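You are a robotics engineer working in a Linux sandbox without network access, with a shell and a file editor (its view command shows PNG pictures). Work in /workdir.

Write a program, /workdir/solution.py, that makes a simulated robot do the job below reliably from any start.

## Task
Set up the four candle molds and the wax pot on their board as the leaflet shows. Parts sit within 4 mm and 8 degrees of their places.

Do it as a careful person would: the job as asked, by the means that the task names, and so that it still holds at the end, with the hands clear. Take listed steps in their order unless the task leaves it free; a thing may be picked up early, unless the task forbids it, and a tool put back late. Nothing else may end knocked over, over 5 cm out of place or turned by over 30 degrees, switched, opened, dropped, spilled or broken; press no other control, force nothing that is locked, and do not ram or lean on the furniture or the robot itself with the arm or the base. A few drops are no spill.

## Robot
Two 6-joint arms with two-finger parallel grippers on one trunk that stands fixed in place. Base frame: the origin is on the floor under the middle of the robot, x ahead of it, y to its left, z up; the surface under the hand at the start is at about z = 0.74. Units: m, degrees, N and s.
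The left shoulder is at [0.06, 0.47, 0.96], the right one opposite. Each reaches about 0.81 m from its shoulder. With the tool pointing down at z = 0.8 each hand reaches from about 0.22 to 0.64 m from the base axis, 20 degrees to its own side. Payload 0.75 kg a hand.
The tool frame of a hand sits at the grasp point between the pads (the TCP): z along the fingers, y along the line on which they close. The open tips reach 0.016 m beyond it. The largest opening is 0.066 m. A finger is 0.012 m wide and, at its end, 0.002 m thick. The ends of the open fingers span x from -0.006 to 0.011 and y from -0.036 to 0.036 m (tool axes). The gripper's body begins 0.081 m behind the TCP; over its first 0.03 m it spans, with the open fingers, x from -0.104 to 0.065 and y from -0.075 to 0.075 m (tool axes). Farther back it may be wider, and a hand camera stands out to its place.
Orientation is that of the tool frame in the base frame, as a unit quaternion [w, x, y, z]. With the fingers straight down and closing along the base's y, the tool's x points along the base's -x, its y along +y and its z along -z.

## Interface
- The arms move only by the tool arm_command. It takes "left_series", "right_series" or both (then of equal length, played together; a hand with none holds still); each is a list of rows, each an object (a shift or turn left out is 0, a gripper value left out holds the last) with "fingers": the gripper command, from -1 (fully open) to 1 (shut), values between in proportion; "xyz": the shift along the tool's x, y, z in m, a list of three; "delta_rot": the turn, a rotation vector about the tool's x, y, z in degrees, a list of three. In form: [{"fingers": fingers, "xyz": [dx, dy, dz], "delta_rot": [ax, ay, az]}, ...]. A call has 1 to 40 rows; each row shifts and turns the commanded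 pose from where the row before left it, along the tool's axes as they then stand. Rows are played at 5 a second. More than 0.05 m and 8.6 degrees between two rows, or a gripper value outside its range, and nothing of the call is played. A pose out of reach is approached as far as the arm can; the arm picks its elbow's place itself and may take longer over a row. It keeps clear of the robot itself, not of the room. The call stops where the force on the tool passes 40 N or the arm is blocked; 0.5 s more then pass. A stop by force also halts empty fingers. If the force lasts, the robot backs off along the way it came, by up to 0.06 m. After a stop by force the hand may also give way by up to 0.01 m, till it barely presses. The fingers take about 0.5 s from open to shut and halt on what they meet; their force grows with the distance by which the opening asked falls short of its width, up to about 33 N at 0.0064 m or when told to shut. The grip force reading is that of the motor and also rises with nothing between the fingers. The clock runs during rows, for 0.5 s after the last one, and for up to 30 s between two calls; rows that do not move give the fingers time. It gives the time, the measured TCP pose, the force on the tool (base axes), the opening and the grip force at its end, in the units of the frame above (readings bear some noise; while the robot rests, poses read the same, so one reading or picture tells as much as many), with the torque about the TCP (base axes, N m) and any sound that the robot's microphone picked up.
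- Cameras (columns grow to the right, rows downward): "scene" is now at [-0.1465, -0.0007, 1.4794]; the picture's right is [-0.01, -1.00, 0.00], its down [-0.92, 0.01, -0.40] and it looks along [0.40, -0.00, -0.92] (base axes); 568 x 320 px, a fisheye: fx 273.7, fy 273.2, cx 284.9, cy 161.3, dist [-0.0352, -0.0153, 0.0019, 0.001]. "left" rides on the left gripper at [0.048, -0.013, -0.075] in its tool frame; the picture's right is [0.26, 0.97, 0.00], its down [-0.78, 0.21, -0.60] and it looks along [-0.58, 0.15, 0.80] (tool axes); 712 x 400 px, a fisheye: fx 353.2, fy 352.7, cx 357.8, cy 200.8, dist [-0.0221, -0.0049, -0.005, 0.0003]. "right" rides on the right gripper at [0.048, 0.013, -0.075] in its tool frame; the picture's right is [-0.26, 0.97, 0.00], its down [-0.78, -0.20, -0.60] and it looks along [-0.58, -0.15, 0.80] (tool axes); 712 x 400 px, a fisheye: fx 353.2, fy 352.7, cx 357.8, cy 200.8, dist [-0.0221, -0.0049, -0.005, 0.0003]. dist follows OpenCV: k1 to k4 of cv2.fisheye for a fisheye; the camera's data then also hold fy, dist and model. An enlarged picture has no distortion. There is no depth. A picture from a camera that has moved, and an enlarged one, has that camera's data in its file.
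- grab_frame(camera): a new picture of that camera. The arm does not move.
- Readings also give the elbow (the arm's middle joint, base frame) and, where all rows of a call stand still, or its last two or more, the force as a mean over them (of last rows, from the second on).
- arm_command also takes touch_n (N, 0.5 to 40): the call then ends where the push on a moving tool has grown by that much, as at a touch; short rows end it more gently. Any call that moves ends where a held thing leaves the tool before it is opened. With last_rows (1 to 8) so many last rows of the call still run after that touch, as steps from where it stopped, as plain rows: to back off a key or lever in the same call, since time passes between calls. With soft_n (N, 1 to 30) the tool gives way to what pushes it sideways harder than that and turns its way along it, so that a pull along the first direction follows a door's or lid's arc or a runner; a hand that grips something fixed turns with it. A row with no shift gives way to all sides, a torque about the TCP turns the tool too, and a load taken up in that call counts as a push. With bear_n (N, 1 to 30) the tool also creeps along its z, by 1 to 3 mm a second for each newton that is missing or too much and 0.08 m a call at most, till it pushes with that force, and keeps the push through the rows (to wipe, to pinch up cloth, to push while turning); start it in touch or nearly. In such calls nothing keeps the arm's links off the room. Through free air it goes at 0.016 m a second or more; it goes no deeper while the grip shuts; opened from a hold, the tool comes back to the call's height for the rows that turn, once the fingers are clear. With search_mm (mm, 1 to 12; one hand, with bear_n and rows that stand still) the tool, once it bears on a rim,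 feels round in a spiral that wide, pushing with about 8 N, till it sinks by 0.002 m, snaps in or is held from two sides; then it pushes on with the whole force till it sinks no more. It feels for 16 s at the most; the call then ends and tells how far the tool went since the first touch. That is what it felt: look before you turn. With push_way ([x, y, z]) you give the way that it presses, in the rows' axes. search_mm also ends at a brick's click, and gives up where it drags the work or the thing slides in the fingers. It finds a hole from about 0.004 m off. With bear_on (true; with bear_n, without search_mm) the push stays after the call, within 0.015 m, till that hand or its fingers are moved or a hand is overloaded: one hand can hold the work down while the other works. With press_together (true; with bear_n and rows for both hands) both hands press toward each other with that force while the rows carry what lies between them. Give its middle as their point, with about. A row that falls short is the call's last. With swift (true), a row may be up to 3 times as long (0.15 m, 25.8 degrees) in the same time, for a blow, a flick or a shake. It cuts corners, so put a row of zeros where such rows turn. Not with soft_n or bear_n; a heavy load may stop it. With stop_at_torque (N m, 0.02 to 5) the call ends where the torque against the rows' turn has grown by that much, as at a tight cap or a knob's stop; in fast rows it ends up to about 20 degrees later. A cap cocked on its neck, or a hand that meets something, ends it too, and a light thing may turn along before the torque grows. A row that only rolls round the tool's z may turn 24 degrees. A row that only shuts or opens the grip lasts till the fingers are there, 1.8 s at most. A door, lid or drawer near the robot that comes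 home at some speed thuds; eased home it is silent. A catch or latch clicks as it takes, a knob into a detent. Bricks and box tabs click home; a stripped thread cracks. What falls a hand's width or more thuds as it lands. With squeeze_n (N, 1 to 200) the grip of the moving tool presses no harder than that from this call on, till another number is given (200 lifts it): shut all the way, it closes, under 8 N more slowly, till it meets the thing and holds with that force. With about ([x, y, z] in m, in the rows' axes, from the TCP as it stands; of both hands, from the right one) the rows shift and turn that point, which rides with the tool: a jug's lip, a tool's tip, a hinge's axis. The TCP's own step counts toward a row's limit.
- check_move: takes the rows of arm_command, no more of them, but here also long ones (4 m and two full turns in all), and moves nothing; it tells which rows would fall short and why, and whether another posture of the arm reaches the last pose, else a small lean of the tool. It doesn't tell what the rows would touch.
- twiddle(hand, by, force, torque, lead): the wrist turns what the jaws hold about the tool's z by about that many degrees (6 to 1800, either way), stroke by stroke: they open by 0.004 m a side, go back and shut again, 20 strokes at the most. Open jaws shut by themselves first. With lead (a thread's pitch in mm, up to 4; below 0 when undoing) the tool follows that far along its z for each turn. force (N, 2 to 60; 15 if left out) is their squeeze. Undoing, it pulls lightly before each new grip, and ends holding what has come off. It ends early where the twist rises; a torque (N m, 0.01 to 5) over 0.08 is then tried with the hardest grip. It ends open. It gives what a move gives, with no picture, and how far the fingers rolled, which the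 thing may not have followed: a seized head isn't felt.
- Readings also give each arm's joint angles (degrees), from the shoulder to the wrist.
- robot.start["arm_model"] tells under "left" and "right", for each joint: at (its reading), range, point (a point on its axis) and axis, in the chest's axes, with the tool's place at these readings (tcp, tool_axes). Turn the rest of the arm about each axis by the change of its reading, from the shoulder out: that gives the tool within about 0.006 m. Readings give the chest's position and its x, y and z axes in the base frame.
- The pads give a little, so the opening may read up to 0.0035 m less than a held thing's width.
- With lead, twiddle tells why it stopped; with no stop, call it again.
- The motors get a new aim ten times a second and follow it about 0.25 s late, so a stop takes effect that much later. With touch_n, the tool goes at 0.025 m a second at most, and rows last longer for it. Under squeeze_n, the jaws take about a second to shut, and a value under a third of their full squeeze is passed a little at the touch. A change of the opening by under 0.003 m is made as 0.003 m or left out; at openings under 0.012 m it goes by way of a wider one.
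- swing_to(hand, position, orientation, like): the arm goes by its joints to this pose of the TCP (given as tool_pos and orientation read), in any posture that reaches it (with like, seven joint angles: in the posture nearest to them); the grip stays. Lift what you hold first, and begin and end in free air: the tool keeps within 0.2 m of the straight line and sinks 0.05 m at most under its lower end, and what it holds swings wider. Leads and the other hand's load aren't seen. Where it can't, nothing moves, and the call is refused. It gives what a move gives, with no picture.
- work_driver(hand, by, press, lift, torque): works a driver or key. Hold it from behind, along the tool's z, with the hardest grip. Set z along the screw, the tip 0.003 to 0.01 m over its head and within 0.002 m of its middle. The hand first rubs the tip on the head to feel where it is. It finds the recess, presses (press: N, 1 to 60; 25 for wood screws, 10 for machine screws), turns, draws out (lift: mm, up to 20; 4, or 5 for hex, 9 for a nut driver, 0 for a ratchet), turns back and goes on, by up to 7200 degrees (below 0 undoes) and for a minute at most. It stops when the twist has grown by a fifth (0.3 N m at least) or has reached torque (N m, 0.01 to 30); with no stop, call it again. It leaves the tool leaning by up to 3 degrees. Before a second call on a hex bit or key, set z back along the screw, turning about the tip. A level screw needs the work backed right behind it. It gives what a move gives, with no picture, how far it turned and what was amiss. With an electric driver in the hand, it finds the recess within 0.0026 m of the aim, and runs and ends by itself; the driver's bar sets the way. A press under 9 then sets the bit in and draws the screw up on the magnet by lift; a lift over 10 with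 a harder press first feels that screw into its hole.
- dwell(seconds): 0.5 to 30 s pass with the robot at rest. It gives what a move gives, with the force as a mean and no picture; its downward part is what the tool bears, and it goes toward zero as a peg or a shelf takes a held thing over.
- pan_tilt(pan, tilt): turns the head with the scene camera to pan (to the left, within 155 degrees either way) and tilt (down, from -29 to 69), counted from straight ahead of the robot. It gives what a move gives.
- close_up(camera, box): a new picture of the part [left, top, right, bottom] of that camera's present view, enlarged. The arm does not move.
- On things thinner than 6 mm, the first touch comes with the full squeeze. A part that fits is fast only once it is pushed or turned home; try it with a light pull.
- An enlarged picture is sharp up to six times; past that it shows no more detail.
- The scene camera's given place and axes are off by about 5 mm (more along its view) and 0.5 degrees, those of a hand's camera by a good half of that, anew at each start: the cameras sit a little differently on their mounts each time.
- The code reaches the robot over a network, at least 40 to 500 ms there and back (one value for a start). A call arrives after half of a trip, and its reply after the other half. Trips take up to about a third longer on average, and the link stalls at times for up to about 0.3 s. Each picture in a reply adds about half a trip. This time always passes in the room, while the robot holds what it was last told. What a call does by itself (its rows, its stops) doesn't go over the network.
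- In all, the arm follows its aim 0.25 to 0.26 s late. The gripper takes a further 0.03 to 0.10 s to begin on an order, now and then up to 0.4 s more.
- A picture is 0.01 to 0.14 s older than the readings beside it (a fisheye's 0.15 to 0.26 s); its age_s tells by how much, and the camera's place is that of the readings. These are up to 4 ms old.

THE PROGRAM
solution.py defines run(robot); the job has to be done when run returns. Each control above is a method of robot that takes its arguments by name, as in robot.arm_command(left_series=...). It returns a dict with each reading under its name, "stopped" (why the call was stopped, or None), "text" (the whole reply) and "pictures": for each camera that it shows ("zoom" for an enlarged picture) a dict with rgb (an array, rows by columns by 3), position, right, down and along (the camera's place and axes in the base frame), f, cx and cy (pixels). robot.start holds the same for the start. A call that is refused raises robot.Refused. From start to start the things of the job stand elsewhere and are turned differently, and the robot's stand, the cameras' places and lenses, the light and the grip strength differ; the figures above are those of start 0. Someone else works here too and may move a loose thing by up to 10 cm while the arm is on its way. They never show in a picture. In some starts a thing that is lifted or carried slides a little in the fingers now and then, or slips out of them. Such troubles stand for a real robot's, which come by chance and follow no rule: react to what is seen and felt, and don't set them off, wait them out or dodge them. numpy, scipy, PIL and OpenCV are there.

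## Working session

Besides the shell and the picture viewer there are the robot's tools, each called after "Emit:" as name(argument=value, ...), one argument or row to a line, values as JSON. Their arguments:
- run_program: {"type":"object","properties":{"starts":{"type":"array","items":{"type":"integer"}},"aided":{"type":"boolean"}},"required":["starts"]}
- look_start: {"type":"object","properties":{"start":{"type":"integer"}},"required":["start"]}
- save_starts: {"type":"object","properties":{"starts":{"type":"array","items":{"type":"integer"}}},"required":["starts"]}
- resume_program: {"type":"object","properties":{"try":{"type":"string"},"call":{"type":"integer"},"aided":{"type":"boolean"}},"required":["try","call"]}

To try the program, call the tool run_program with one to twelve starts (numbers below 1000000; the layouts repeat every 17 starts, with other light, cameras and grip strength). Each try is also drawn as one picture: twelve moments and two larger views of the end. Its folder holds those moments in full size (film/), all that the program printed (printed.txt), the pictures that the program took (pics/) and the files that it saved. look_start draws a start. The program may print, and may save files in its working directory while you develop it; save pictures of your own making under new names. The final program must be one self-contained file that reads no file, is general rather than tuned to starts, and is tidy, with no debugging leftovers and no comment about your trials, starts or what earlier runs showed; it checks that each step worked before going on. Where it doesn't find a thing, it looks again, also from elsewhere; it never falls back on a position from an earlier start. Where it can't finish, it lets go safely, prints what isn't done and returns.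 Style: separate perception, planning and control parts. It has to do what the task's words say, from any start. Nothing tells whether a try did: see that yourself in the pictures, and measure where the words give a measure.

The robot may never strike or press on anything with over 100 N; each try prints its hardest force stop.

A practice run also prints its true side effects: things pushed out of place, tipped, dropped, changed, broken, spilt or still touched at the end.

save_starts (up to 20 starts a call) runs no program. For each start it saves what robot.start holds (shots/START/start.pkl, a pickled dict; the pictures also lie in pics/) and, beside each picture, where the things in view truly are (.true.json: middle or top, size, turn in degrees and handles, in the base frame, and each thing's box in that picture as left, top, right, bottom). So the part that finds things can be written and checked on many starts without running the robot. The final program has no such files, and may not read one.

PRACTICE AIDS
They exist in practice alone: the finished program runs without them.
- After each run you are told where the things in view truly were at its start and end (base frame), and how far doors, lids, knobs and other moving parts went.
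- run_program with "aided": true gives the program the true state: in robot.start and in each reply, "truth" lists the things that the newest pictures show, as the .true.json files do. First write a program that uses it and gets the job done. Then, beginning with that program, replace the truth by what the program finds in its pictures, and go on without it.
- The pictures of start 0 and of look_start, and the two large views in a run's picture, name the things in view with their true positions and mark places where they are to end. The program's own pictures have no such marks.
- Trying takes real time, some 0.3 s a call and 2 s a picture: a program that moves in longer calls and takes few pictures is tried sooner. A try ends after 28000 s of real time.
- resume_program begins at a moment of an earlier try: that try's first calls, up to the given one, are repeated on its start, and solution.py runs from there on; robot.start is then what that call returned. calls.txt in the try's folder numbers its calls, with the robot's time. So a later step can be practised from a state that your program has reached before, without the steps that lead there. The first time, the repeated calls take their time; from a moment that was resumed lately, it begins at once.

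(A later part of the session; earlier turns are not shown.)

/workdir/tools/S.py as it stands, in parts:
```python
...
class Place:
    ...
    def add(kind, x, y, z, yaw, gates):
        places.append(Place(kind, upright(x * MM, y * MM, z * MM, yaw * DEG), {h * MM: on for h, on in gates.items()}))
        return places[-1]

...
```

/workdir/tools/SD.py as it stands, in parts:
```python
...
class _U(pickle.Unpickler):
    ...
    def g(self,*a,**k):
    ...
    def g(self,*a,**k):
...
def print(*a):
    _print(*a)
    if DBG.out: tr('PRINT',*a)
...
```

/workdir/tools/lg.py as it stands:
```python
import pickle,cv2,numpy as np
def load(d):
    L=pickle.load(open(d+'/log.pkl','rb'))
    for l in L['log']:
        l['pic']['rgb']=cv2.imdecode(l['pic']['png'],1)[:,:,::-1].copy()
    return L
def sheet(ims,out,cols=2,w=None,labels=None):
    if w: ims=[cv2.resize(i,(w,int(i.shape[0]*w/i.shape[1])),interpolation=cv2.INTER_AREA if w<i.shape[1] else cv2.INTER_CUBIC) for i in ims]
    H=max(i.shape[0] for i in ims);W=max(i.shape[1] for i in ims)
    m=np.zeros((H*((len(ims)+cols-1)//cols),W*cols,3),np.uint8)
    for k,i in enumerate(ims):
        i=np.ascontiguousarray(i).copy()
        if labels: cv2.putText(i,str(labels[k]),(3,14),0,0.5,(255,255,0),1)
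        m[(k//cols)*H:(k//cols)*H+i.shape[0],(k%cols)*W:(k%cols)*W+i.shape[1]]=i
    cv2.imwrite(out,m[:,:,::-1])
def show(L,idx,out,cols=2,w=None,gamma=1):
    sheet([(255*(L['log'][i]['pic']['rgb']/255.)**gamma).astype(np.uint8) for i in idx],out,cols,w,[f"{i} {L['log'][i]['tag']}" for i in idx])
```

```bash
cd /workdir/tools; cat ov.py; cat rp.py; cat dbg.py; cat st.py; cat res.py
```

```text
import sys,glob,cv2,numpy as np
from lg import sheet
# ov.py run cols width n1 n2 ...  (prefix r for raw picture)
d=glob.glob('/workdir/runs/%s*'%sys.argv[1])[0];ims=[]
for a in sys.argv[4:]:
    if a[0]=='r': im=(255*(cv2.imread(glob.glob(d+'/pics/%03d_*.png'%int(a[1:]))[0])/255.)**0.7).astype(np.uint8)
    else: im=cv2.imread(glob.glob(d+'/ov/%04d_*.jpg'%int(a))[0])
    ims.append(im[:,:,::-1])
sheet(ims,'/workdir/view/a.png',int(sys.argv[2]),int(sys.argv[3]),sys.argv[4:])
import sys,glob,pickle,json,os,types
sys.path.insert(0,'/workdir/tools')
import build;build.build('/workdir/tools/SD.py',['/workdir/tools/dbg.py'])
from SD import *
import SD
from lg import sheet
class Run:
    Refused=RuntimeError
    def __init__(s,name):
        s.d=glob.glob('/workdir/runs/%s*'%name)[0];s.log=pickle.load(open(s.d+'/calls.pkl','rb'))
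        s.pics=sorted(glob.glob(s.d+'/pics/*_zoom.png'));s.zi={};k=0
        for i,(n,a,e) in enumerate(s.log):
            if n=='close_up': s.zi[i]=k;k+=1
        s.i=0
    def reply(s,i):
        n,a,e=s.log[i];e=dict(e);e['pictures']={c:dict(p) for c,p in e['pictures'].items()}
        for c,p in e['pictures'].items():
            p['rgb']=(cv2.imdecode(p['png'],1) if p.get('png') is not None else cv2.imread(s.pics[s.zi[i]] if c=='zoom' else s.d+'/pics/000_%s.png'%c))[:,:,::-1].copy()
        return e
    def __getattr__(s,name):
        if name.startswith('_') or name=='start': raise AttributeError(name)
        def f(**a):
            assert s.log[s.i][0]==name,(s.i,s.log[s.i][0],name);s.i+=1;return s.reply(s.i-1)
        return f
    def state(s,n):
        f=glob.glob(s.d+'/snap/%04d_*.pkl'%n);f=[x for x in f if 'fill' not in x][0]
        J,a,k=thaw(open(f,'rb').read(),s);s.i=n-1;DBG.job=J;DBG.n=n-1;DBG.out=sys.stdout;DBG.snap=False
        for m,_,e in s.log[:n]:
            if e.get('truth'):
                DBG.last=e['truth'];true_board()
        return J,os.path.basename(f)[5:-4],a,k
    def redo(s,n):
        J,name,a,k=s.state(n);os.chdir('/workdir/tools')
        try: getattr(J.eyes,name)(*a,**k)
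        except Trouble as e: print('   trouble',e)
        return J
# ---- debug harness ----
import pickle, io, os, time, traceback, sys
np.set_printoptions(precision=2, suppress=True, linewidth=220)
class DBG:
    out=None; n=0; k=0; job=None; truth={}; depth=0; log=[]; sight=[]; dir='.'; cpu=0; snap=True
def tr(*a):
    J=DBG.job
    DBG.out.write('%4d %6.1f '%(DBG.n,J.link.readings.get('t',0) if J else 0)+'  '*DBG.depth+' '.join(str(x) for x in a)+'\n'); DBG.out.flush()
def mm(v): return '('+' '.join('%.1f'%(x*1e3) for x in np.ravel(v))+')'
def dg(v): return '('+' '.join('%.1f'%(x/DEG) for x in np.ravel(v))+')'
def _names():
    N={}
    for k,v in list(globals().items()):
        if isinstance(v,Kind):
            N[id(v)]=('K',k); N[id(v.shape)]=('S',k)
            for i,g in enumerate(v.grips+v.spare_grips): N[id(g)]=('G',k,i)
    return N
class _P(pickle.Pickler):
    def persistent_id(s,o):
        if o is s.robot: return ('R',)
        if o is s.robot.Refused: return ('X',)
        if isinstance(o,View): return ('N',)
        if isinstance(o,Place): return ('P',[i for i,p in enumerate(DBG.job.places) if p is o][0]) if any(p is o for p in DBG.job.places) else None
        return s.N.get(id(o))
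class _U(pickle.Unpickler):
    def persistent_load(s,p):
        g=globals()
        return {'R':lambda:s.robot,'X':lambda:s.robot.Refused,'N':lambda:None,'K':lambda:g[p[1]],'S':lambda:g[p[1]].shape,'G':lambda:(g[p[1]].grips+g[p[1]].spare_grips)[p[2]],'P':lambda:s.places[p[1]]}[p[0]]()
    def find_class(s,m,n): return globals()[n] if n in globals() and isinstance(globals()[n],type) and not m.startswith(('numpy','scipy')) else super().find_class(m,n)
def freeze(obj):
    J=DBG.job; f=io.BytesIO(); p=_P(f); p.robot=J.link.robot; p.N=_names()
    keep=J.link.readings; J.link.readings={k:v for k,v in keep.items() if k not in('pictures','truth','text')}
    import types
    m=sys.modules.get(Job.__module__)
    if m is None or getattr(m,'Job',None) is not Job:
        m=types.ModuleType(Job.__module__) if m is None else m; sys.modules[Job.__module__]=m
        for k,v in globals().items():
            if isinstance(v,type): setattr(m,k,v)
    try: p.dump(obj)
    finally: J.link.readings=keep
    return f.getvalue()
def thaw(b,robot):
    u=_U(io.BytesIO(b)); u.robot=robot; u.places=leaflet_steps(); return u.load()
_call=Link.call
def call(self,name,**a):
    r=_call(self,name,**a); DBG.n+=1
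    if r.get('truth'):
        for t in r['truth']: DBG.truth[t['name'],t.get('id',tuple(np.round(t['centre'],2)))]=t
        DBG.last=r['truth']
    e={k:v for k,v in r.items() if k!='pictures'}
    e['pictures']={c:{**{k:v for k,v in p.items() if k!='rgb'},'png':cv2.imencode('.png',p['rgb'][:,:,::-1])[1] if not os.path.isdir('pics') else None} for c,p in (r.get('pictures') or {}).items()}
    DBG.log.append((name,a,e))
    if r.get('stopped'): tr('STOPPED',r['stopped'])
    if 'heard' in r.get('text','') or 'sound' in r.get('text',''): tr('SOUND',[l for l in r['text'].split('\n') if 'heard' in l or 'sound' in l])
    return r
Link.call=call
_si=Sighting.__init__
def si(self,*a,**k): _si(self,*a,**k); DBG.sight.append(self)
Sighting.__init__=si
def overlay(sightings,gamma=0.7,scale=1,raw=False):
    view=sightings[0].view
    im=(255*(view.rgb/255).clip(0,1)**gamma).astype(np.uint8)
    if scale!=1: im=cv2.resize(im,None,fx=scale,fy=scale,interpolation=cv2.INTER_CUBIC)
    for s in ([] if raw else sightings):
        s.pick_edges(most=1500)
        if len(s.points)==0: continue
        s.measure(4)
        ok=((np.abs(s.offsets)<max(1.2,0.3*MM*s.scale()))&(s.weights>0.3)).any(axis=1)
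        for p,o in zip(s.pixels,ok): cv2.circle(im,tuple((((p+0.5)*scale-0.5)*16).astype(int)),20,(0,255,255) if o else (255,0,255),-1,cv2.LINE_AA,4)
    return im
TN={'board':'mold board','wide panel':'side panel','narrow panel':'side panel','collar':'clamp collar','bridge':'long bridge'}
def true_board():
    for t in getattr(DBG,'last',[]):
        if t['name']=='mold board': DBG.tb=t
    t=getattr(DBG,'tb',None)
    if t is None: return None
    y=t['yaw']*DEG; y+=np.pi*round((yaw_of(DBG.job.scene.board.pose)-y)/np.pi)
    return upright(*t['centre'][:2],TABLE_Z,y)
def vs_truth(thing):
    B=true_board()
    if B is None: return ''
    W=B@inverse(DBG.job.scene.board.pose); P=W@thing.pose
    c=carry(P,thing.shape.middle)
    ts=[t for t in DBG.last if t['name']==TN.get(thing.kind.name,thing.kind.name)]
    if not ts: return ''
    t=min(ts,key=lambda t:np.linalg.norm(np.array(t['centre'])-c))
    e=B[:3,:3].T@(c-np.array(t['centre']))
    if np.linalg.norm(e)>0.04: return ''
    return 'ERR %s yaw %.1f tilt %.1f/%s'%(mm(e),wrapped(yaw_of(P)-t['yaw']*DEG,np.pi/2)/DEG if thing.kind.folds else 0,lean_of(P)/DEG,t.get('tilt'))
def inb(p):
    r=inverse(DBG.job.scene.board.pose)@p
    return mm(r[:3,3])+dg([np.arctan2(r[0,2],r[2,2]),np.arctan2(r[1,2],r[2,2]),yaw_of(r)])
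def wrap_eye(name):
    f=getattr(Eyes,name)
    def g(self,*a,**k):
        DBG.sight=[]; n0=DBG.n; sc=DBG.job.scene
        if DBG.snap:
            os.makedirs('snap',exist_ok=True); open('snap/%04d_%s.pkl'%(n0+1,name),'wb').write(freeze((DBG.job,a,k)))
        arm=a[0] if a and isinstance(a[0],Arm) else None
        before={t:t.pose for t in sc.all}; lost=sc.lost(); hold=arm.load.local if arm and arm.load else None; t0=time.process_time(); res='RAISED'; tool=arm.pose if arm else None
        try:
            res=f(self,*a,**k); return res
        finally:
            dt=time.process_time()-t0
            if lost:
                for t in sc.all:
                    if t in lost or t not in before: tr('  ',t.kind.name,'LOST' if t.lost else mm(t.pose[:3,3])+dg([yaw_of(t.pose),lean_of(t.pose)])+' '+vs_truth(t))
            if arm is None or name=='scan':
                DBG.sight=[Sighting(v,t,sc.things()) for v in dict.fromkeys(s.view for s in list(DBG.sight)) for t in sc.things()]
                tr(name.upper(),'%.1fs'%dt)
            ss=list({(id(s.view),id(s.thing)):s for s in DBG.sight}.values()); txt=[]
            if arm and name!='scan':
                for s in ss:
                    th=s.thing
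                    if not isinstance(th,Thing): txt.append('b%.2f/%d'%(s.support(),len(s.points)))
                    elif th not in before: continue
                    elif th.kind in (BOARD,RACK,BLOCK):
                        c=carry(inverse(before[th]),arm.pose[:3,3])*(1,1,0)
                        txt.append('%s%.2f/%d'%(th.kind.name[0],s.support(),len(s.points))+mm(carry(th.pose,c)-carry(before[th],c)))
                    elif th is arm.load:
                        d=step_between(hold,th.local)
                        txt+=['L%.2f/%d'%(s.support(),len(s.points)),'dh'+mm(d[:3])+dg(d[3:]),'@'+inb(th.pose),vs_truth(th)]
                    else: txt+=['| %s %.2f/%d'%(th.kind.name[:6],s.support(),len(s.points)),'@'+inb(th.pose),vs_truth(th)]
                if name=='calibrate':
                    d=step_between(tool,arm.pose); txt.append('dT'+mm(d[:3])+'%.1f'%(np.linalg.norm(d[3:])/DEG))
                tr(name.upper(),arm.side[0],*txt,'%.1fs'%dt,'' if res is None else res)
            for i,v in enumerate(dict.fromkeys(s.view for s in ss)):
                os.makedirs('ov',exist_ok=True)
                cv2.imwrite('ov/%04d_%s.jpg'%(n0+1+i,name),overlay([s for s in ss if s.view is v and (s.thing in sc.all or not isinstance(s.thing,Thing))] or ss[:1])[:,:,::-1],[1,92])
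    setattr(Eyes,name,g)
for _n in ('survey','scan','find_mount','calibrate','find_part','check_load','watch','find_seated'): wrap_eye(_n)
def wrap(cls,name,pre=None,post=None):
    f=getattr(cls,name)
    def g(self,*a,**k):
        if pre: tr(name,pre(self,*a,**k))
        n0=DBG.n; DBG.depth+=bool(pre)
        try: r=f(self,*a,**k)
        finally: DBG.depth-=bool(pre)
        if post:
            m=post(self,r,DBG.n-n0,*a,**k)
            if m is not None: tr(name,m)
        return r
    setattr(cls,name,g)
_ff=Eyes.find_fallen
def ff(self,part,looks):
    os.makedirs('snap',exist_ok=True);os.makedirs('ov',exist_ok=True);t0=time.process_time()
    open('snap/%04d_fallen.pkl'%DBG.n,'wb').write(freeze((DBG.job,part,[(v.camera,b) for v,b in looks])))
    merit,found=search_fallen(*zip(*looks),part,self.scene.things());t=Thing(part.kind,found)
    if merit>LEAST_MERIT: part.pose,part.lost=found,False
    tr('FALLEN',part.kind.name,'%.2f'%merit,'moved',mm(found[:3,3]-part.fell_from[:3,3]),'lean %.0f'%(lean_of(found)/DEG),vs_truth(t),'%.1fs'%(time.process_time()-t0))
    cv2.imwrite('ov/%04d_fallen.jpg'%DBG.n,np.hstack([overlay([Sighting(v,t,b)]) for v,b in looks])[:,:,::-1])
Eyes.find_fallen=ff
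def sdesc(st):
    T=st.tool();q=st.arm.calibration.solve(T)/DEG
    return '%s lean%.0f c%.1f w%.0f q%s'%(st.arm.side[0],np.arccos(np.clip(-T[2,2],-1,1))/DEG,st.cost,st.grip.width*1e3,q.round().astype(int))
def frc(arm): return 'F'+str(np.array(arm.link.readings[arm.side+'_wrist_force']).round(0).astype(int))
def _fill(s,place,n):
    if DBG.snap:
        os.makedirs('snap',exist_ok=True); open('snap/%04d_fill.pkl'%DBG.n,'wb').write(freeze(DBG.job))
    return '%s %s'%(place.kind.name,mm(place.seat[:3,3]))
wrap(Job,'fill',_fill); wrap(Job,'pass_gate',lambda s,arm,seat,gates,gate:mm(gate)); wrap(Job,'recover',lambda s,*a:'')
wrap(Job,'take',lambda s,st,p:sdesc(st)); wrap(Job,'insert',lambda s,arm,seat,g:sdesc(Stance(arm,arm.grip,s.scene.board.pose@seat,0))); wrap(Job,'set_down',lambda s,arm,w:sdesc(Stance(arm,arm.grip,w,0))); wrap(Job,'hand_over',lambda s,a,b:sdesc(a)+' -> '+sdesc(b))
wrap(Job,'lower',None,lambda s,r,n,arm,goal,h:'n%d to %.1f off%s @%s %s %s'%(n,h*1e3,mm(arm.load.pose[:3,3]-goal[:3,3]),inb(arm.load.pose),frc(arm),vs_truth(arm.load) if 0 else ''))
wrap(Arm,'settle',None,lambda s,r,n,tool,point,tol,free=1:'n%d off%s %.1f %s'%(n,mm(carry(s.pose,point)-carry(tool,point)),apart(s.pose,tool)[1]/DEG,frc(s)))
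wrap(Arm,'set_fingers',None,lambda s,r,n,o:'%.1f -> %.1f g%.1f %s'%(o*1e3,s.width()*1e3,s.link.readings[s.side+'_gripper_force'],frc(s)) if n else None)
_print=print
def print(*a):
    _print(*a)
    if DBG.out: tr('PRINT',*a)
def run(robot):
    DBG.out=open('trace.txt','w'); t0=time.process_time()
    try:
        if RESUME:
            DBG.job=thaw(RESUME[1],robot); DBG.n=RESUME[0]; DBG.job.link.readings.update(robot.start); DBG.job.run()
        else:
            DBG.job=Job(robot); DBG.last=robot.start.get('truth') or []; DBG.job.run()
    except BaseException as e:
        tr(traceback.format_exc()); print('EXC',repr(e))
    finally:
        print('placed',len(DBG.job.scene.placed),'calls',DBG.n,'t',DBG.job.link.readings.get('t'),'cpu',round(time.process_time()-t0))
        pickle.dump(DBG.log,open('calls.pkl','wb'))
RESUME=None
import sys,glob,re,numpy as np
# st.py run-prefix : one line per run with notable events
for d in sorted(glob.glob('/workdir/runs/%s*'%sys.argv[1])):
    out=[];part='';gate='';tries=0;lo={}
    L=open(d+'/trace.txt').read().split('\n')
    for l in L:
        m=re.match(r'\s*(\d+)\s+[\d.]+\s+(\S+)\s*(.*)',l)
        if not m:
            if l and not l.startswith(' '): out.append(l[:110])
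            continue
        n,w,r=m.groups()
        if w=='fill': part=r.split(' (')[0]
        if w in('pass_gate','set_down'): gate=r[:8];tries=0
        if w=='lower':
            tries+=1
            if tries>1: out.append('%s:%s%s#%d'%(n,part,gate,tries))
            f=np.abs(np.array(re.search(r'F\[(.*?)\]',r).group(1).split(),float)).max()
            if f>11: out.append('%s:%s F%d'%(n,part,f))
        if w in('PRINT',) and not r.startswith(('placed','Placed','EXC','All parts')): out.append('%s:%s %s'%(n,part,r.replace('; the commanded pose is now the measured one','')[:100]))
        if w=='FALLEN': out.append('%s:FALLEN %s'%(n,r))
        if w=='SOUND': out.append('%s:%s %s'%(n,part,r[:60]))
        if w in('hand_over','set_down'): out.append('%s:%s %s'%(n,part,w))
        if w in('WATCH','CHECK_LOAD','FIND_PART','IS_SEATED','FIND_SEATED'):
            for k,s in re.findall(r'(?:\b([Lbrp])|\| \S+ \S*\s*)(\d\.\d\d)/\d\d',r):
                key=w[:2]+k+('.'+part[:8] if k in('','L') else '')
                if float(s)<lo.get(key,(9,))[0]: lo[key]=(float(s),n)
            m=re.search(r'dh\((.*?)\)\((.*?)\)',r)
            if m:
                a,b=[np.array(x.split(),float) for x in m.groups()]
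                if np.abs(a).max()>2 or np.abs(b).max()>3: out.append('%s:%s dh%s%s'%(n,part,a,b))
    print(d.split('/')[-1],'; '.join(out))
    print('    low:',' '.join('%s=%.2f@%s'%(k,*v) for k,v in sorted(lo.items(),key=lambda x:x[1])[:6] if v[0]<0.6))
import sys,glob,build
# res.py run n [extra files]: solution.py that goes on from the fill snapshot n of a run
d=glob.glob('/workdir/runs/%s*'%sys.argv[1])[0];n=int(sys.argv[2])
open('/workdir/tools/_res.py','w').write('RESUME=(%d,%r)\n'%(n,open(d+'/snap/%04d_fill.pkl'%n,'rb').read()))
build.build('/workdir/tools/S.py');build.build('/workdir/solution.py',['dbg.py','_res.py']+sys.argv[3:])
```

```bash
cd /workdir/tools; export OMP_NUM_THREADS=1 OPENBLAS_NUM_THREADS=1; python3 ov.py 036_start116 2 700 186 r186; sed -n '/collar/,$p' ../runs/036_start116/trace.txt | sed -n '1,3p'; awk '$1>=183 && $1<=200' ../runs/036_start116/trace.txt | cut -c1-200
```

```text
   3    5.3    collar LOST
   3    5.3    bridge LOST
   3    5.3    short wick pin LOST
 183  393.0   FIND_SEATED l b1.00/99(-0.2 -0.1 -0.0) | narrow 0.90/148 @(-177.1 0.1 8.0)(-0.0 0.2 90.1) ERR (-0.0 -1.0 0.0) yaw 0.1 tilt 0.2/0 0.5s 0.8986486486486487
 183  393.0   PRINT Placed a narrow panel.
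 183  393.0 fill collar (-150.0 0.0 98.0)
 183  393.0   take l lean5 c0.1 w25 q[ 46  29 108  -3  46 -47]
 184  394.8     set_fingers 39.0 -> 39.2 g0.0 F[-3  1 -1]
 186  401.8     FIND_PART l | collar 0.00/351 @(-220.4 -131.1 -0.1)(-0.0 0.0 -9.3) ERR (0.3 -0.7 -0.4) yaw -0.3 tilt 0.0/0 0.6s RAISED
 186  401.8 PRINT Setback: the collar isn't where it was.
 186  401.8 recover 
 188  404.9   set_fingers 39.2 -> 39.2 g0.1 F[0 0 0]
 193  412.5    collar (341.9 218.6 740.0)(82.8 0.0) ERR (0.3 -0.7 -0.4) yaw -0.2 tilt 0.0/0
 193  412.5 SURVEY 1.6s
 193  412.5 fill collar (-150.0 0.0 98.0)
 193  412.5   take l lean0 c0.2 w25 q[ 37  29 109   2  42  31]
 194  416.1     set_fingers 39.0 -> 39.2 g0.0 F[ 0  0 -1]
 196  421.4     FIND_PART l | collar 0.00/338 @(-220.4 -131.1 -0.1)(-0.0 0.0 80.8) ERR (0.3 -0.7 -0.4) yaw -0.2 tilt 0.0/0 0.7s RAISED
 196  421.4 PRINT Setback: the collar isn't where it was.
 196  421.4 recover 
 198  424.7   set_fingers 39.2 -> 39.2 g0.1 F[ 0  0 -1]
```

View /workdir/view/a.png

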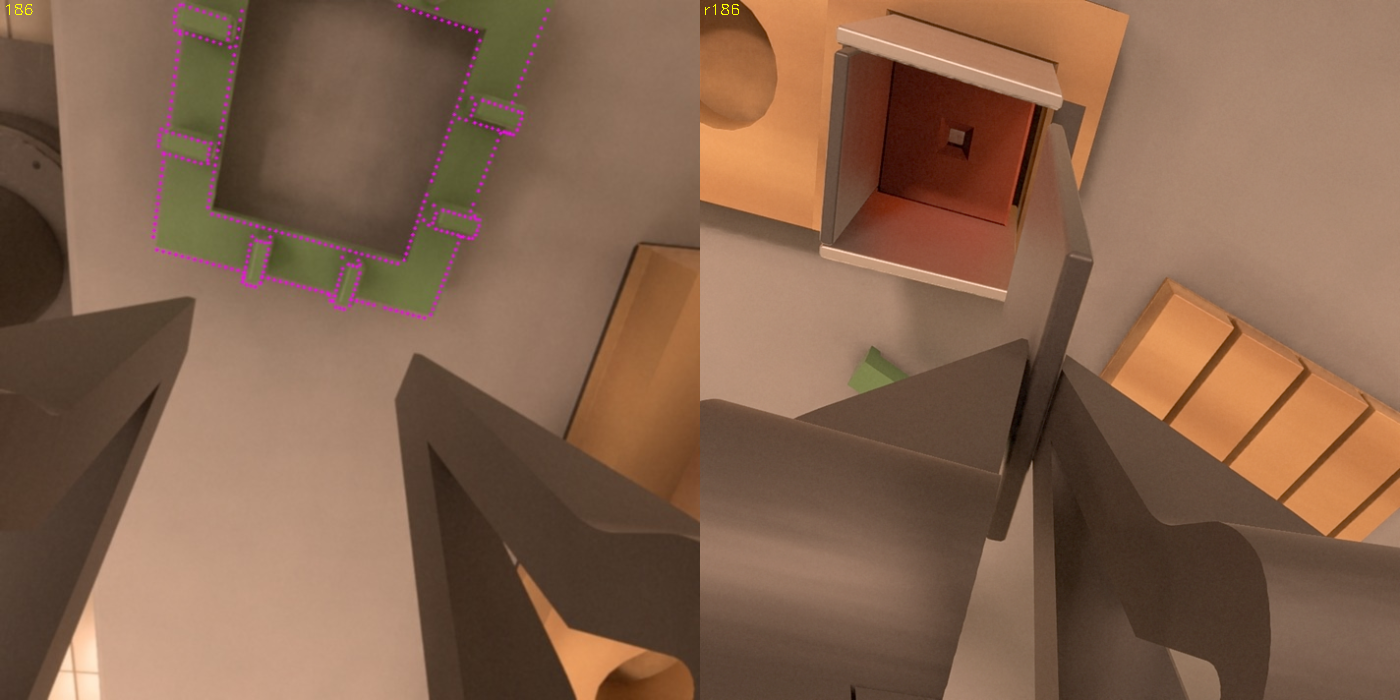

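```bash
cd /workdir/tools; export OMP_NUM_THREADS=1 OPENBLAS_NUM_THREADS=1; cat > t70.py <<'E'
import sys,glob,cv2,numpy as np,os
np.set_printoptions(precision=2,suppress=True,linewidth=200)
def mode_white(rgb):
    p=rgb[::4,::4].reshape(-1,3).astype(np.float32)+1
    p=p[(p.min(1)>40)&(p.max(1)<250)]
    c=np.log(p[:,[0,2]]/p[:,[1]])
    H,xe,ye=np.histogram2d(*c.T,bins=50,range=[(-.5,.5)]*2)
    H=cv2.GaussianBlur(H,(0,0),1.0)
    i,j=np.unravel_index(H.argmax(),H.shape)
    return np.array([xe[i]+.01,ye[j]+.01]),H.max()/len(p)
seen=set()
for d in sorted(glob.glob('/workdir/runs/*'))+sorted(glob.glob('/workdir/shots/*')):
    s=d.split('start')[-1].split('/')[-1]
    if s in seen: continue
    out=[]
    for c in ('scene','left','right'):
        f=glob.glob(d+'/pics/000_%s.png'%c)
        if not f: break
        rgb=cv2.imread(f[0])[:,:,::-1]
        w,h=mode_white(rgb);out.append('%s %s'%(c[0],w))
    else:
        seen.add(s);print(s,*out)
E
python3 t70.py
```

```text
1 s [ 0.01 -0.11] l [ 0.03 -0.07] r [ 0.01 -0.05]
10 s [ 0.09 -0.07] l [ 0.05 -0.07] r [ 0.01 -0.03]
13 s [ 0.03 -0.11] l [ 0.01 -0.05] r [ 0.01 -0.05]
18 s [ 0.03 -0.03] l [ 0.05 -0.07] r [-0.01 -0.05]
35 s [0.01 0.01] l [ 0.01 -0.05] r [ 0.03 -0.05]
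52 s [ 0.03 -0.05] l [ 0.03 -0.07] r [ 0.01 -0.07]
69 s [ 0.03 -0.05] l [ 0.03 -0.05] r [ 0.01 -0.07]
86 s [ 0.01 -0.09] l [ 0.03 -0.05] r [ 0.03 -0.05]
17 s [ 0.05 -0.05] l [ 0.05 -0.05] r [ 0.01 -0.05]
19 s [ 0.07 -0.07] l [ 0.01 -0.05] r [ 0.01 -0.05]
20 s [ 0.03 -0.03] l [-0.01 -0.01] r [ 0.01 -0.03]
21 s [0.01 0.01] l [-0.03 -0.03] r [ 0.01 -0.05]
22 s [ 0.09 -0.15] l [ 0.03 -0.09] r [ 0.07 -0.09]
23 s [ 0.05 -0.11] l [ 0.05 -0.07] r [ 0.01 -0.07]
24 s [ 0.01 -0.05] l [-0.05 -0.03] r [-0.01 -0.03]
25 s [ 0.01 -0.13] l [ 0.03 -0.09] r [ 0.01 -0.05]
26 s [ 0.05 -0.13] l [ 0.01 -0.03] r [ 0.05 -0.05]
28 s [ 0.01 -0.09] l [-0.01  0.01] r [ 0.05 -0.07]
29 s [ 0.05 -0.09] l [ 0.01 -0.07] r [ 0.03 -0.05]
32 s [ 0.09 -0.09] l [ 0.05 -0.07] r [ 0.01 -0.07]
34 s [ 0.07 -0.09] l [ 0.03 -0.09] r [ 0.05 -0.07]
51 s [ 0.03 -0.13] l [ 0.01 -0.07] r [ 0.03 -0.07]
39 s [-0.01 -0.09] l [ 0.03 -0.05] r [ 0.01 -0.03]
42 s [ 0.05 -0.13] l [ 0.03 -0.09] r [ 0.01 -0.07]
43 s [ 0.03 -0.09] l [ 0.03 -0.07] r [ 0.05 -0.09]
36 s [ 0.03 -0.07] l [ 0.03 -0.07] r [ 0.03 -0.07]
37 s [ 0.01 -0.05] l [ 0.03 -0.07] r [ 0.05 -0.07]
38 s [ 0.03 -0.11] l [-0.01 -0.01] r [ 0.03 -0.03]
40 s [ 0.07 -0.09] l [ 0.07 -0.07] r [ 0.03 -0.07]
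41 s [ 0.01 -0.05] l [ 0.01 -0.07] r [ 0.03 -0.05]
49 s [ 0.07 -0.13] l [ 0.03 -0.07] r [ 0.01 -0.09]
14 s [ 0.03 -0.03] l [ 0.05 -0.09] r [ 0.05 -0.09]
15 s [ 0.05 -0.11] l [-0.01 -0.05] r [ 0.03 -0.07]
16 s [ 0.01 -0.03] l [-0.01 -0.05] r [ 0.07 -0.09]
2 s [ 0.03 -0.13] l [ 0.03 -0.07] r [ 0.01 -0.05]
68 s [ 0.05 -0.05] l [ 0.07 -0.11] r [ 0.03 -0.09]
100 s [ 0.01 -0.11] l [ 0.01 -0.05] r [ 0.01 -0.05]
103 s [ 0.03 -0.09] l [ 0.01 -0.03] r [ 0.01 -0.03]
105 s [ 0.03 -0.07] l [ 0.01 -0.03] r [ 0.01 -0.03]
107 s [ 0.05 -0.05] l [ 0.05 -0.07] r [-0.05 -0.01]
110 s [ 0.03 -0.07] l [ 0.03 -0.07] r [-0.01 -0.01]
111 s [ 0.03 -0.13] l [ 0.03 -0.07] r [ 0.03 -0.07]
112 s [ 0.03 -0.07] l [ 0.01 -0.07] r [ 0.03 -0.07]
114 s [-0.01 -0.09] l [-0.01 -0.01] r [ 0.07 -0.07]
115 s [-0.03 -0.09] l [ 0.05 -0.07] r [-0.07  0.01]
116 s [ 0.03 -0.15] l [ 0.33 -0.27] r [ 0.01 -0.07]
0 s [ 0.01 -0.03] l [ 0.03 -0.07] r [ 0.01 -0.03]
11 s [ 0.05 -0.13] l [ 0.07 -0.09] r [ 0.05 -0.11]
12 s [ 0.03 -0.03] l [ 0.03 -0.05] r [ 0.03 -0.05]
3 s [ 0.03 -0.03] l [ 0.03 -0.09] r [ 0.03 -0.03]
4 s [0.01 0.01] l [ 0.01 -0.03] r [ 0.03 -0.03]
5 s [ 0.03 -0.07] l [ 0.05 -0.07] r [ 0.05 -0.07]
6 s [ 0.03 -0.03] l [ 0.05 -0.05] r [ 0.05 -0.07]
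7 s [ 0.03 -0.11] l [ 0.01 -0.03] r [ 0.01 -0.05]
8 s [ 0.07 -0.13] l [ 0.03 -0.07] r [ 0.03 -0.07]
9 s [ 0.07 -0.11] l [ 0.01 -0.03] r [ 0.03 -0.03]
```

```bash
cd /workdir/tools; export OMP_NUM_THREADS=1 OPENBLAS_NUM_THREADS=1; python3 - <<'E'
import cv2,numpy as np,glob
ims=[cv2.imread('/workdir/runs/036_start116/pics/000_%s.png'%c) for c in ('left','right')]+[cv2.imread('/workdir/runs/036_start112/pics/000_%s.png'%c) for c in ('left','right')]
cv2.imwrite('/workdir/view/a.png',np.vstack([np.hstack(ims[:2]),np.hstack(ims[2:])]))
E
cat ../runs/036_start116/pics/000_left.json | head -c 900
```

```text
{"position": [0.3621, 0.2342, 1.1074], "right": [-0.2537, 0.9672, 0.0113], "down": [0.7842, 0.1989, 0.5878], "along": [0.5663, 0.158, -0.8089], "f": 353.2, "cx": 357.8, "cy": 200.8, "fy": 352.7, "dist": [-0.0221, -0.0049, -0.005, 0.0003], "model": "fisheye", "age_s": 0.173}
```

View /workdir/view/a.png

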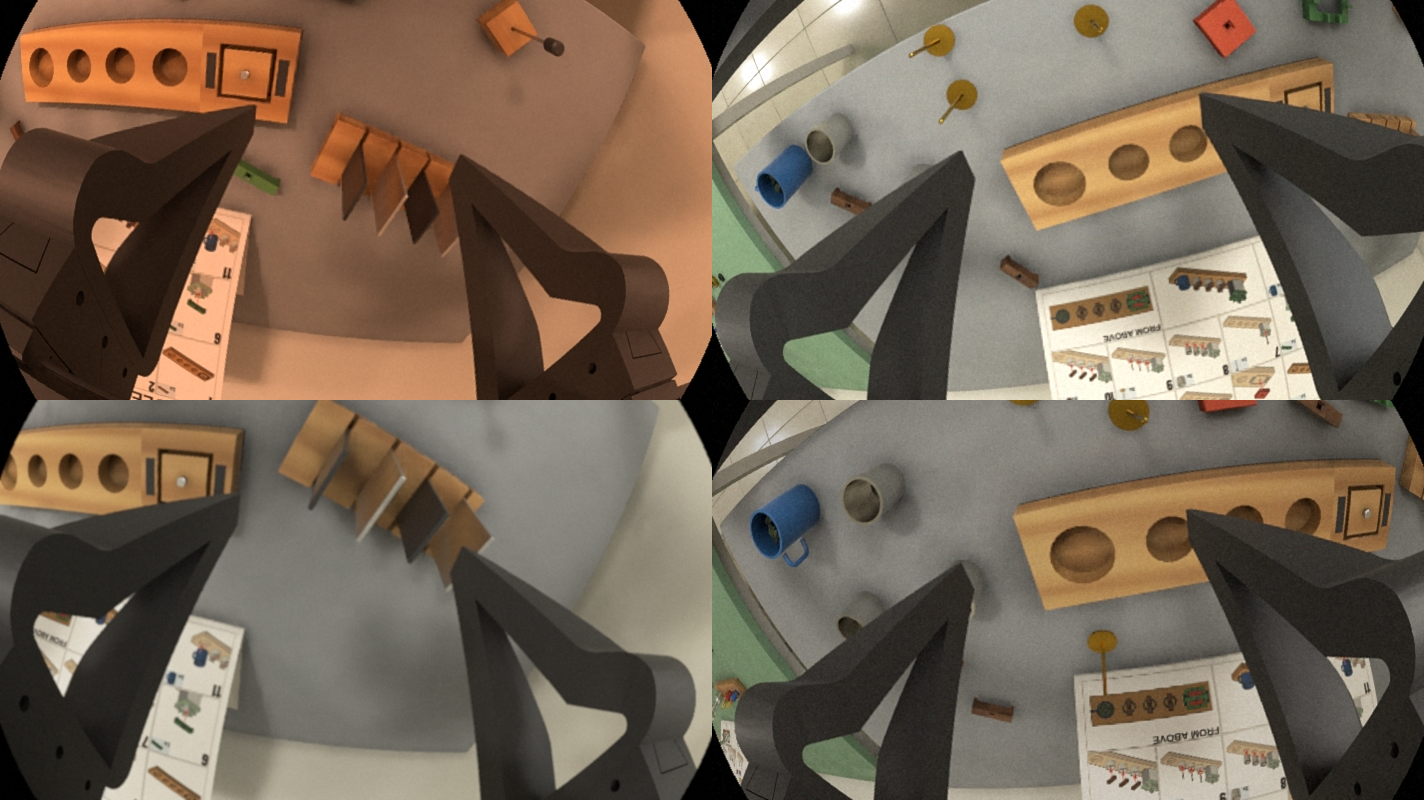

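Emit:
save_starts(
  starts=[500,501,502,503,504,505,506,507,508,509,510,511,512,513,514,515,516,517,518,519],
)

```text
shots/500: start.pkl, pics/000_scene.true.json, pics/000_right.true.json, pics/000_left.true.json
shots/501: start.pkl, pics/000_scene.true.json, pics/000_right.true.json, pics/000_left.true.json
shots/502: start.pkl, pics/000_scene.true.json, pics/000_right.true.json, pics/000_left.true.json
shots/503: start.pkl, pics/000_scene.true.json, pics/000_right.true.json, pics/000_left.true.json
shots/504: start.pkl, pics/000_scene.true.json, pics/000_right.true.json, pics/000_left.true.json
shots/505: start.pkl, pics/000_scene.true.json, pics/000_right.true.json, pics/000_left.true.json
shots/506: start.pkl, pics/000_scene.true.json, pics/000_right.true.json, pics/000_left.true.json
shots/507: start.pkl, pics/000_scene.true.json, pics/000_right.true.json, pics/000_left.true.json
shots/508: start.pkl, pics/000_scene.true.json, pics/000_right.true.json, pics/000_left.true.json
shots/509: start.pkl, pics/000_scene.true.json, pics/000_right.true.json, pics/000_left.true.json
shots/510: start.pkl, pics/000_scene.true.json, pics/000_right.true.json, pics/000_left.true.json
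shots/511: start.pkl, pics/000_scene.true.json, pics/000_right.true.json, pics/000_left.true.json
shots/512: start.pkl, pics/000_scene.true.json, pics/000_right.true.json, pics/000_left.true.json
shots/513: start.pkl, pics/000_scene.true.json, pics/000_right.true.json, pics/000_left.true.json
shots/514: start.pkl, pics/000_scene.true.json, pics/000_right.true.json, pics/000_left.true.json
shots/515: start.pkl, pics/000_scene.true.json, pics/000_right.true.json, pics/000_left.true.json
shots/516: start.pkl, pics/000_scene.true.json, pics/000_right.true.json, pics/000_left.true.json
shots/517: start.pkl, pics/000_scene.true.json, pics/000_right.true.json, pics/000_left.true.json
shots/518: start.pkl, pics/000_scene.true.json, pics/000_right.true.json, pics/000_left.true.json
shots/519: start.pkl, pics/000_scene.true.json, pics/000_right.true.json, pics/000_left.true.json
```

Emit:
save_starts(
  starts=[520,521,522,523,524,525,526,527,528,529,530,531,532,533,534,535,536,537,538,539],
)

```text
shots/520: start.pkl, pics/000_scene.true.json, pics/000_right.true.json, pics/000_left.true.json
shots/521: start.pkl, pics/000_scene.true.json, pics/000_right.true.json, pics/000_left.true.json
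shots/522: start.pkl, pics/000_scene.true.json, pics/000_right.true.json, pics/000_left.true.json
shots/523: start.pkl, pics/000_scene.true.json, pics/000_right.true.json, pics/000_left.true.json
shots/524: start.pkl, pics/000_scene.true.json, pics/000_right.true.json, pics/000_left.true.json
shots/525: start.pkl, pics/000_scene.true.json, pics/000_right.true.json, pics/000_left.true.json
shots/526: start.pkl, pics/000_scene.true.json, pics/000_right.true.json, pics/000_left.true.json
shots/527: start.pkl, pics/000_scene.true.json, pics/000_right.true.json, pics/000_left.true.json
shots/528: start.pkl, pics/000_scene.true.json, pics/000_right.true.json, pics/000_left.true.json
shots/529: start.pkl, pics/000_scene.true.json, pics/000_right.true.json, pics/000_left.true.json
shots/530: start.pkl, pics/000_scene.true.json, pics/000_right.true.json, pics/000_left.true.json
shots/531: start.pkl, pics/000_scene.true.json, pics/000_right.true.json, pics/000_left.true.json
shots/532: start.pkl, pics/000_scene.true.json, pics/000_right.true.json, pics/000_left.true.json
shots/533: start.pkl, pics/000_scene.true.json, pics/000_right.true.json, pics/000_left.true.json
shots/534: start.pkl, pics/000_scene.true.json, pics/000_right.true.json, pics/000_left.true.json
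shots/535: start.pkl, pics/000_scene.true.json, pics/000_right.true.json, pics/000_left.true.json
shots/536: start.pkl, pics/000_scene.true.json, pics/000_right.true.json, pics/000_left.true.json
shots/537: start.pkl, pics/000_scene.true.json, pics/000_right.true.json, pics/000_left.true.json
shots/538: start.pkl, pics/000_scene.true.json, pics/000_right.true.json, pics/000_left.true.json
shots/539: start.pkl, pics/000_scene.true.json, pics/000_right.true.json, pics/000_left.true.json
```

Emit:
save_starts(
  starts=[540,541,542,543,544,545,546,547,548,549,550,551,552,553,554,555,556,557,558,559],
)

```text
shots/540: start.pkl, pics/000_scene.true.json, pics/000_right.true.json, pics/000_left.true.json
shots/541: start.pkl, pics/000_scene.true.json, pics/000_right.true.json, pics/000_left.true.json
shots/542: start.pkl, pics/000_scene.true.json, pics/000_right.true.json, pics/000_left.true.json
shots/543: start.pkl, pics/000_scene.true.json, pics/000_right.true.json, pics/000_left.true.json
shots/544: start.pkl, pics/000_scene.true.json, pics/000_right.true.json, pics/000_left.true.json
shots/545: start.pkl, pics/000_scene.true.json, pics/000_right.true.json, pics/000_left.true.json
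shots/546: start.pkl, pics/000_scene.true.json, pics/000_right.true.json, pics/000_left.true.json
shots/547: start.pkl, pics/000_scene.true.json, pics/000_right.true.json, pics/000_left.true.json
shots/548: start.pkl, pics/000_scene.true.json, pics/000_right.true.json, pics/000_left.true.json
shots/549: start.pkl, pics/000_scene.true.json, pics/000_right.true.json, pics/000_left.true.json
shots/550: start.pkl, pics/000_scene.true.json, pics/000_right.true.json, pics/000_left.true.json
shots/551: start.pkl, pics/000_scene.true.json, pics/000_right.true.json, pics/000_left.true.json
shots/552: start.pkl, pics/000_scene.true.json, pics/000_right.true.json, pics/000_left.true.json
shots/553: start.pkl, pics/000_scene.true.json, pics/000_right.true.json, pics/000_left.true.json
shots/554: start.pkl, pics/000_scene.true.json, pics/000_right.true.json, pics/000_left.true.json
shots/555: start.pkl, pics/000_scene.true.json, pics/000_right.true.json, pics/000_left.true.json
shots/556: start.pkl, pics/000_scene.true.json, pics/000_right.true.json, pics/000_left.true.json
shots/557: start.pkl, pics/000_scene.true.json, pics/000_right.true.json, pics/000_left.true.json
shots/558: start.pkl, pics/000_scene.true.json, pics/000_right.true.json, pics/000_left.true.json
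shots/559: start.pkl, pics/000_scene.true.json, pics/000_right.true.json, pics/000_left.true.json
```

Emit:
save_starts(
  starts=[560,561,562,563,564,565,566,567,568,569,570,571,572,573,574,575,576,577,578,579],
)

```text
shots/560: start.pkl, pics/000_scene.true.json, pics/000_right.true.json, pics/000_left.true.json
shots/561: start.pkl, pics/000_scene.true.json, pics/000_right.true.json, pics/000_left.true.json
shots/562: start.pkl, pics/000_scene.true.json, pics/000_right.true.json, pics/000_left.true.json
shots/563: start.pkl, pics/000_scene.true.json, pics/000_right.true.json, pics/000_left.true.json
shots/564: start.pkl, pics/000_scene.true.json, pics/000_right.true.json, pics/000_left.true.json
shots/565: start.pkl, pics/000_scene.true.json, pics/000_right.true.json, pics/000_left.true.json
shots/566: start.pkl, pics/000_scene.true.json, pics/000_right.true.json, pics/000_left.true.json
shots/567: start.pkl, pics/000_scene.true.json, pics/000_right.true.json, pics/000_left.true.json
shots/568: start.pkl, pics/000_scene.true.json, pics/000_right.true.json, pics/000_left.true.json
shots/569: start.pkl, pics/000_scene.true.json, pics/000_right.true.json, pics/000_left.true.json
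shots/570: start.pkl, pics/000_scene.true.json, pics/000_right.true.json, pics/000_left.true.json
shots/571: start.pkl, pics/000_scene.true.json, pics/000_right.true.json, pics/000_left.true.json
shots/572: start.pkl, pics/000_scene.true.json, pics/000_right.true.json, pics/000_left.true.json
shots/573: start.pkl, pics/000_scene.true.json, pics/000_right.true.json, pics/000_left.true.json
shots/574: start.pkl, pics/000_scene.true.json, pics/000_right.true.json, pics/000_left.true.json
shots/575: start.pkl, pics/000_scene.true.json, pics/000_right.true.json, pics/000_left.true.json
shots/576: start.pkl, pics/000_scene.true.json, pics/000_right.true.json, pics/000_left.true.json
shots/577: start.pkl, pics/000_scene.true.json, pics/000_right.true.json, pics/000_left.true.json
shots/578: start.pkl, pics/000_scene.true.json, pics/000_right.true.json, pics/000_left.true.json
shots/579: start.pkl, pics/000_scene.true.json, pics/000_right.true.json, pics/000_left.true.json
```

Emit:
save_starts(
  starts=[580,581,582,583,584,585,586,587,588,589,590,591,592,593,594,595,596,597,598,599],
)

```text
shots/580: start.pkl, pics/000_scene.true.json, pics/000_right.true.json, pics/000_left.true.json
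shots/581: start.pkl, pics/000_scene.true.json, pics/000_right.true.json, pics/000_left.true.json
shots/582: start.pkl, pics/000_scene.true.json, pics/000_right.true.json, pics/000_left.true.json
shots/583: start.pkl, pics/000_scene.true.json, pics/000_right.true.json, pics/000_left.true.json
shots/584: start.pkl, pics/000_scene.true.json, pics/000_right.true.json, pics/000_left.true.json
shots/585: start.pkl, pics/000_scene.true.json, pics/000_right.true.json, pics/000_left.true.json
shots/586: start.pkl, pics/000_scene.true.json, pics/000_right.true.json, pics/000_left.true.json
shots/587: start.pkl, pics/000_scene.true.json, pics/000_right.true.json, pics/000_left.true.json
shots/588: start.pkl, pics/000_scene.true.json, pics/000_right.true.json, pics/000_left.true.json
shots/589: start.pkl, pics/000_scene.true.json, pics/000_right.true.json, pics/000_left.true.json
shots/590: start.pkl, pics/000_scene.true.json, pics/000_right.true.json, pics/000_left.true.json
shots/591: start.pkl, pics/000_scene.true.json, pics/000_right.true.json, pics/000_left.true.json
shots/592: start.pkl, pics/000_scene.true.json, pics/000_right.true.json, pics/000_left.true.json
shots/593: start.pkl, pics/000_scene.true.json, pics/000_right.true.json, pics/000_left.true.json
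shots/594: start.pkl, pics/000_scene.true.json, pics/000_right.true.json, pics/000_left.true.json
shots/595: start.pkl, pics/000_scene.true.json, pics/000_right.true.json, pics/000_left.true.json
shots/596: start.pkl, pics/000_scene.true.json, pics/000_right.true.json, pics/000_left.true.json
shots/597: start.pkl, pics/000_scene.true.json, pics/000_right.true.json, pics/000_left.true.json
shots/598: start.pkl, pics/000_scene.true.json, pics/000_right.true.json, pics/000_left.true.json
shots/599: start.pkl, pics/000_scene.true.json, pics/000_right.true.json, pics/000_left.true.json
```

```bash
cd /workdir/tools; export OMP_NUM_THREADS=1 OPENBLAS_NUM_THREADS=1; cat > t71.py <<'E'
import sys,glob,cv2,numpy as np,os
np.set_printoptions(precision=2,suppress=True,linewidth=200)
def mode_white(rgb):
    p=rgb[::2,::2].reshape(-1,3).astype(np.float32)+1
    p=p[(p.min(1)>30)&(p.max(1)<250)]
    c=np.log(p[:,[0,2]]/p[:,[1]])
    H,xe,ye=np.histogram2d(*c.T,bins=80,range=[(-.8,.8)]*2)
    H=cv2.GaussianBlur(H,(0,0),1.0)
    i,j=np.unravel_index(H.argmax(),H.shape)
    w=np.array([xe[i]+.01,ye[j]+.01])
    return w,np.median(p[np.abs(c-w).max(1)<0.04].mean(1))
seen=set();R=[]
for d in sorted(glob.glob('/workdir/runs/*'))+sorted(glob.glob('/workdir/shots/*')):
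    s=d.split('start')[-1].split('/')[-1]
    if s in seen: continue
    for c in ('scene','left','right'):
        f=glob.glob(d+'/pics/000_%s.png'%c)
        if not f: break
        rgb=cv2.imread(f[0])[:,:,::-1];seen.add(s)
        w,b=mode_white(rgb);g=rgb.astype(np.float32).mean(2);h,wd=g.shape;g=g[:,wd//6:-wd//6]
        noise=np.median(np.abs(g-cv2.GaussianBlur(g,(0,0),1.5)))*1.48
        gr=lambda x:np.hypot(cv2.Sobel(x,cv2.CV_32F,1,0),cv2.Sobel(x,cv2.CV_32F,0,1))
        sharp=np.percentile(gr(g),99.5)/np.percentile(gr(cv2.GaussianBlur(g,(0,0),2)),99.5)
        R.append((s,c,f[0],w[0],w[1],b,noise,sharp,(rgb.max(2)>252).mean()))
print(len(seen))
for k,n in zip(range(3,9),'r b bright noise sharp clipped'.split()):
    for cams in (('scene',),('left','right')):
        S=sorted((r for r in R if r[1] in cams),key=lambda r:r[k])
        print(n,cams[0],' '.join('%s%s:%.2f'%(r[0],r[1][0],r[k]) for r in S[:4]),'| med %.2f |'%S[len(S)//2][k],' '.join('%s%s:%.2f'%(r[0],r[1][0],r[k]) for r in S[-5:]))
E
python3 t71.py
```

```text
156
r scene 115s:-0.03 500s:-0.03 528s:-0.03 532s:-0.03 | med 0.03 | 551s:0.09 578s:0.09 591s:0.09 506s:0.13 511s:0.15
r left 115r:-0.07 24l:-0.05 107r:-0.05 536l:-0.05 | med 0.03 | 508l:0.09 555l:0.09 559l:0.09 501r:0.11 116l:0.33
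b scene 506s:-0.17 551s:-0.17 567s:-0.17 22s:-0.15 | med -0.09 | 4s:0.01 528s:0.01 532s:0.01 558s:0.01 562s:0.01
b left 116l:-0.27 535l:-0.15 8l:-0.15 68l:-0.11 | med -0.07 | 115r:0.01 529r:0.01 558l:0.01 562r:0.01 590l:0.03
bright scene 28s:67.67 507s:71.33 37s:71.67 535s:72.00 | med 158.33 | 556s:192.33 585s:193.67 569s:195.33 522s:202.00 557s:204.67
bright left 17l:92.00 37l:94.33 572l:95.33 545l:95.67 | med 125.33 | 506r:154.67 513r:155.33 570r:156.67 549r:158.67 564r:162.67
noise scene 530s:0.85 572s:0.85 598s:0.85 37s:0.87 | med 1.44 | 529s:2.68 510s:2.75 513s:2.86 560s:2.94 509s:3.03
noise left 598l:0.73 534l:0.77 536l:0.78 516l:0.79 | med 1.41 | 86r:2.74 542l:2.75 534r:2.78 563l:2.78 116r:2.84
sharp scene 526s:2.14 572s:2.15 13s:2.16 553s:2.17 | med 2.47 | 534s:2.88 15s:2.89 541s:2.92 556s:2.99 1s:3.12
sharp left 587l:1.74 547l:1.75 105r:1.75 544r:1.75 | med 2.16 | 542l:2.68 553r:2.71 68l:2.71 1l:2.93 1r:3.23
clipped scene 13s:0.00 52s:0.00 28s:0.00 29s:0.00 | med 0.00 | 35s:0.01 592s:0.02 522s:0.02 594s:0.03 110s:0.29
clipped left 13l:0.00 13r:0.00 35l:0.00 52r:0.00 | med 0.00 | 19l:0.08 501r:0.08 598r:0.10 549r:0.11 570r:0.11
```

```bash
cd /workdir/tools; export OMP_NUM_THREADS=1 OPENBLAS_NUM_THREADS=1; python3 - <<'E'
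import cv2,numpy as np,glob
for c,o in (('scene','a'),('left','b'),('right','c')):
    seen=set();ims=[]
    for d in sorted(glob.glob('/workdir/runs/*'))+sorted(glob.glob('/workdir/shots/*')):
        s=d.split('start')[-1].split('/')[-1]
        f=glob.glob(d+'/pics/000_%s.png'%c)
        if s in seen or not f: continue
        seen.add(s);im=cv2.resize(cv2.imread(f[0]),(142,80),interpolation=cv2.INTER_AREA)
        cv2.putText(im,s,(2,10),0,0.35,(0,255,255));ims.append(im)
    while len(ims)%12: ims.append(ims[0]*0)
    cv2.imwrite('/workdir/view/%s.png'%o,np.vstack([np.hstack(ims[i:i+12]) for i in range(0,len(ims),12)]))
E
```

```text
(no output)
```

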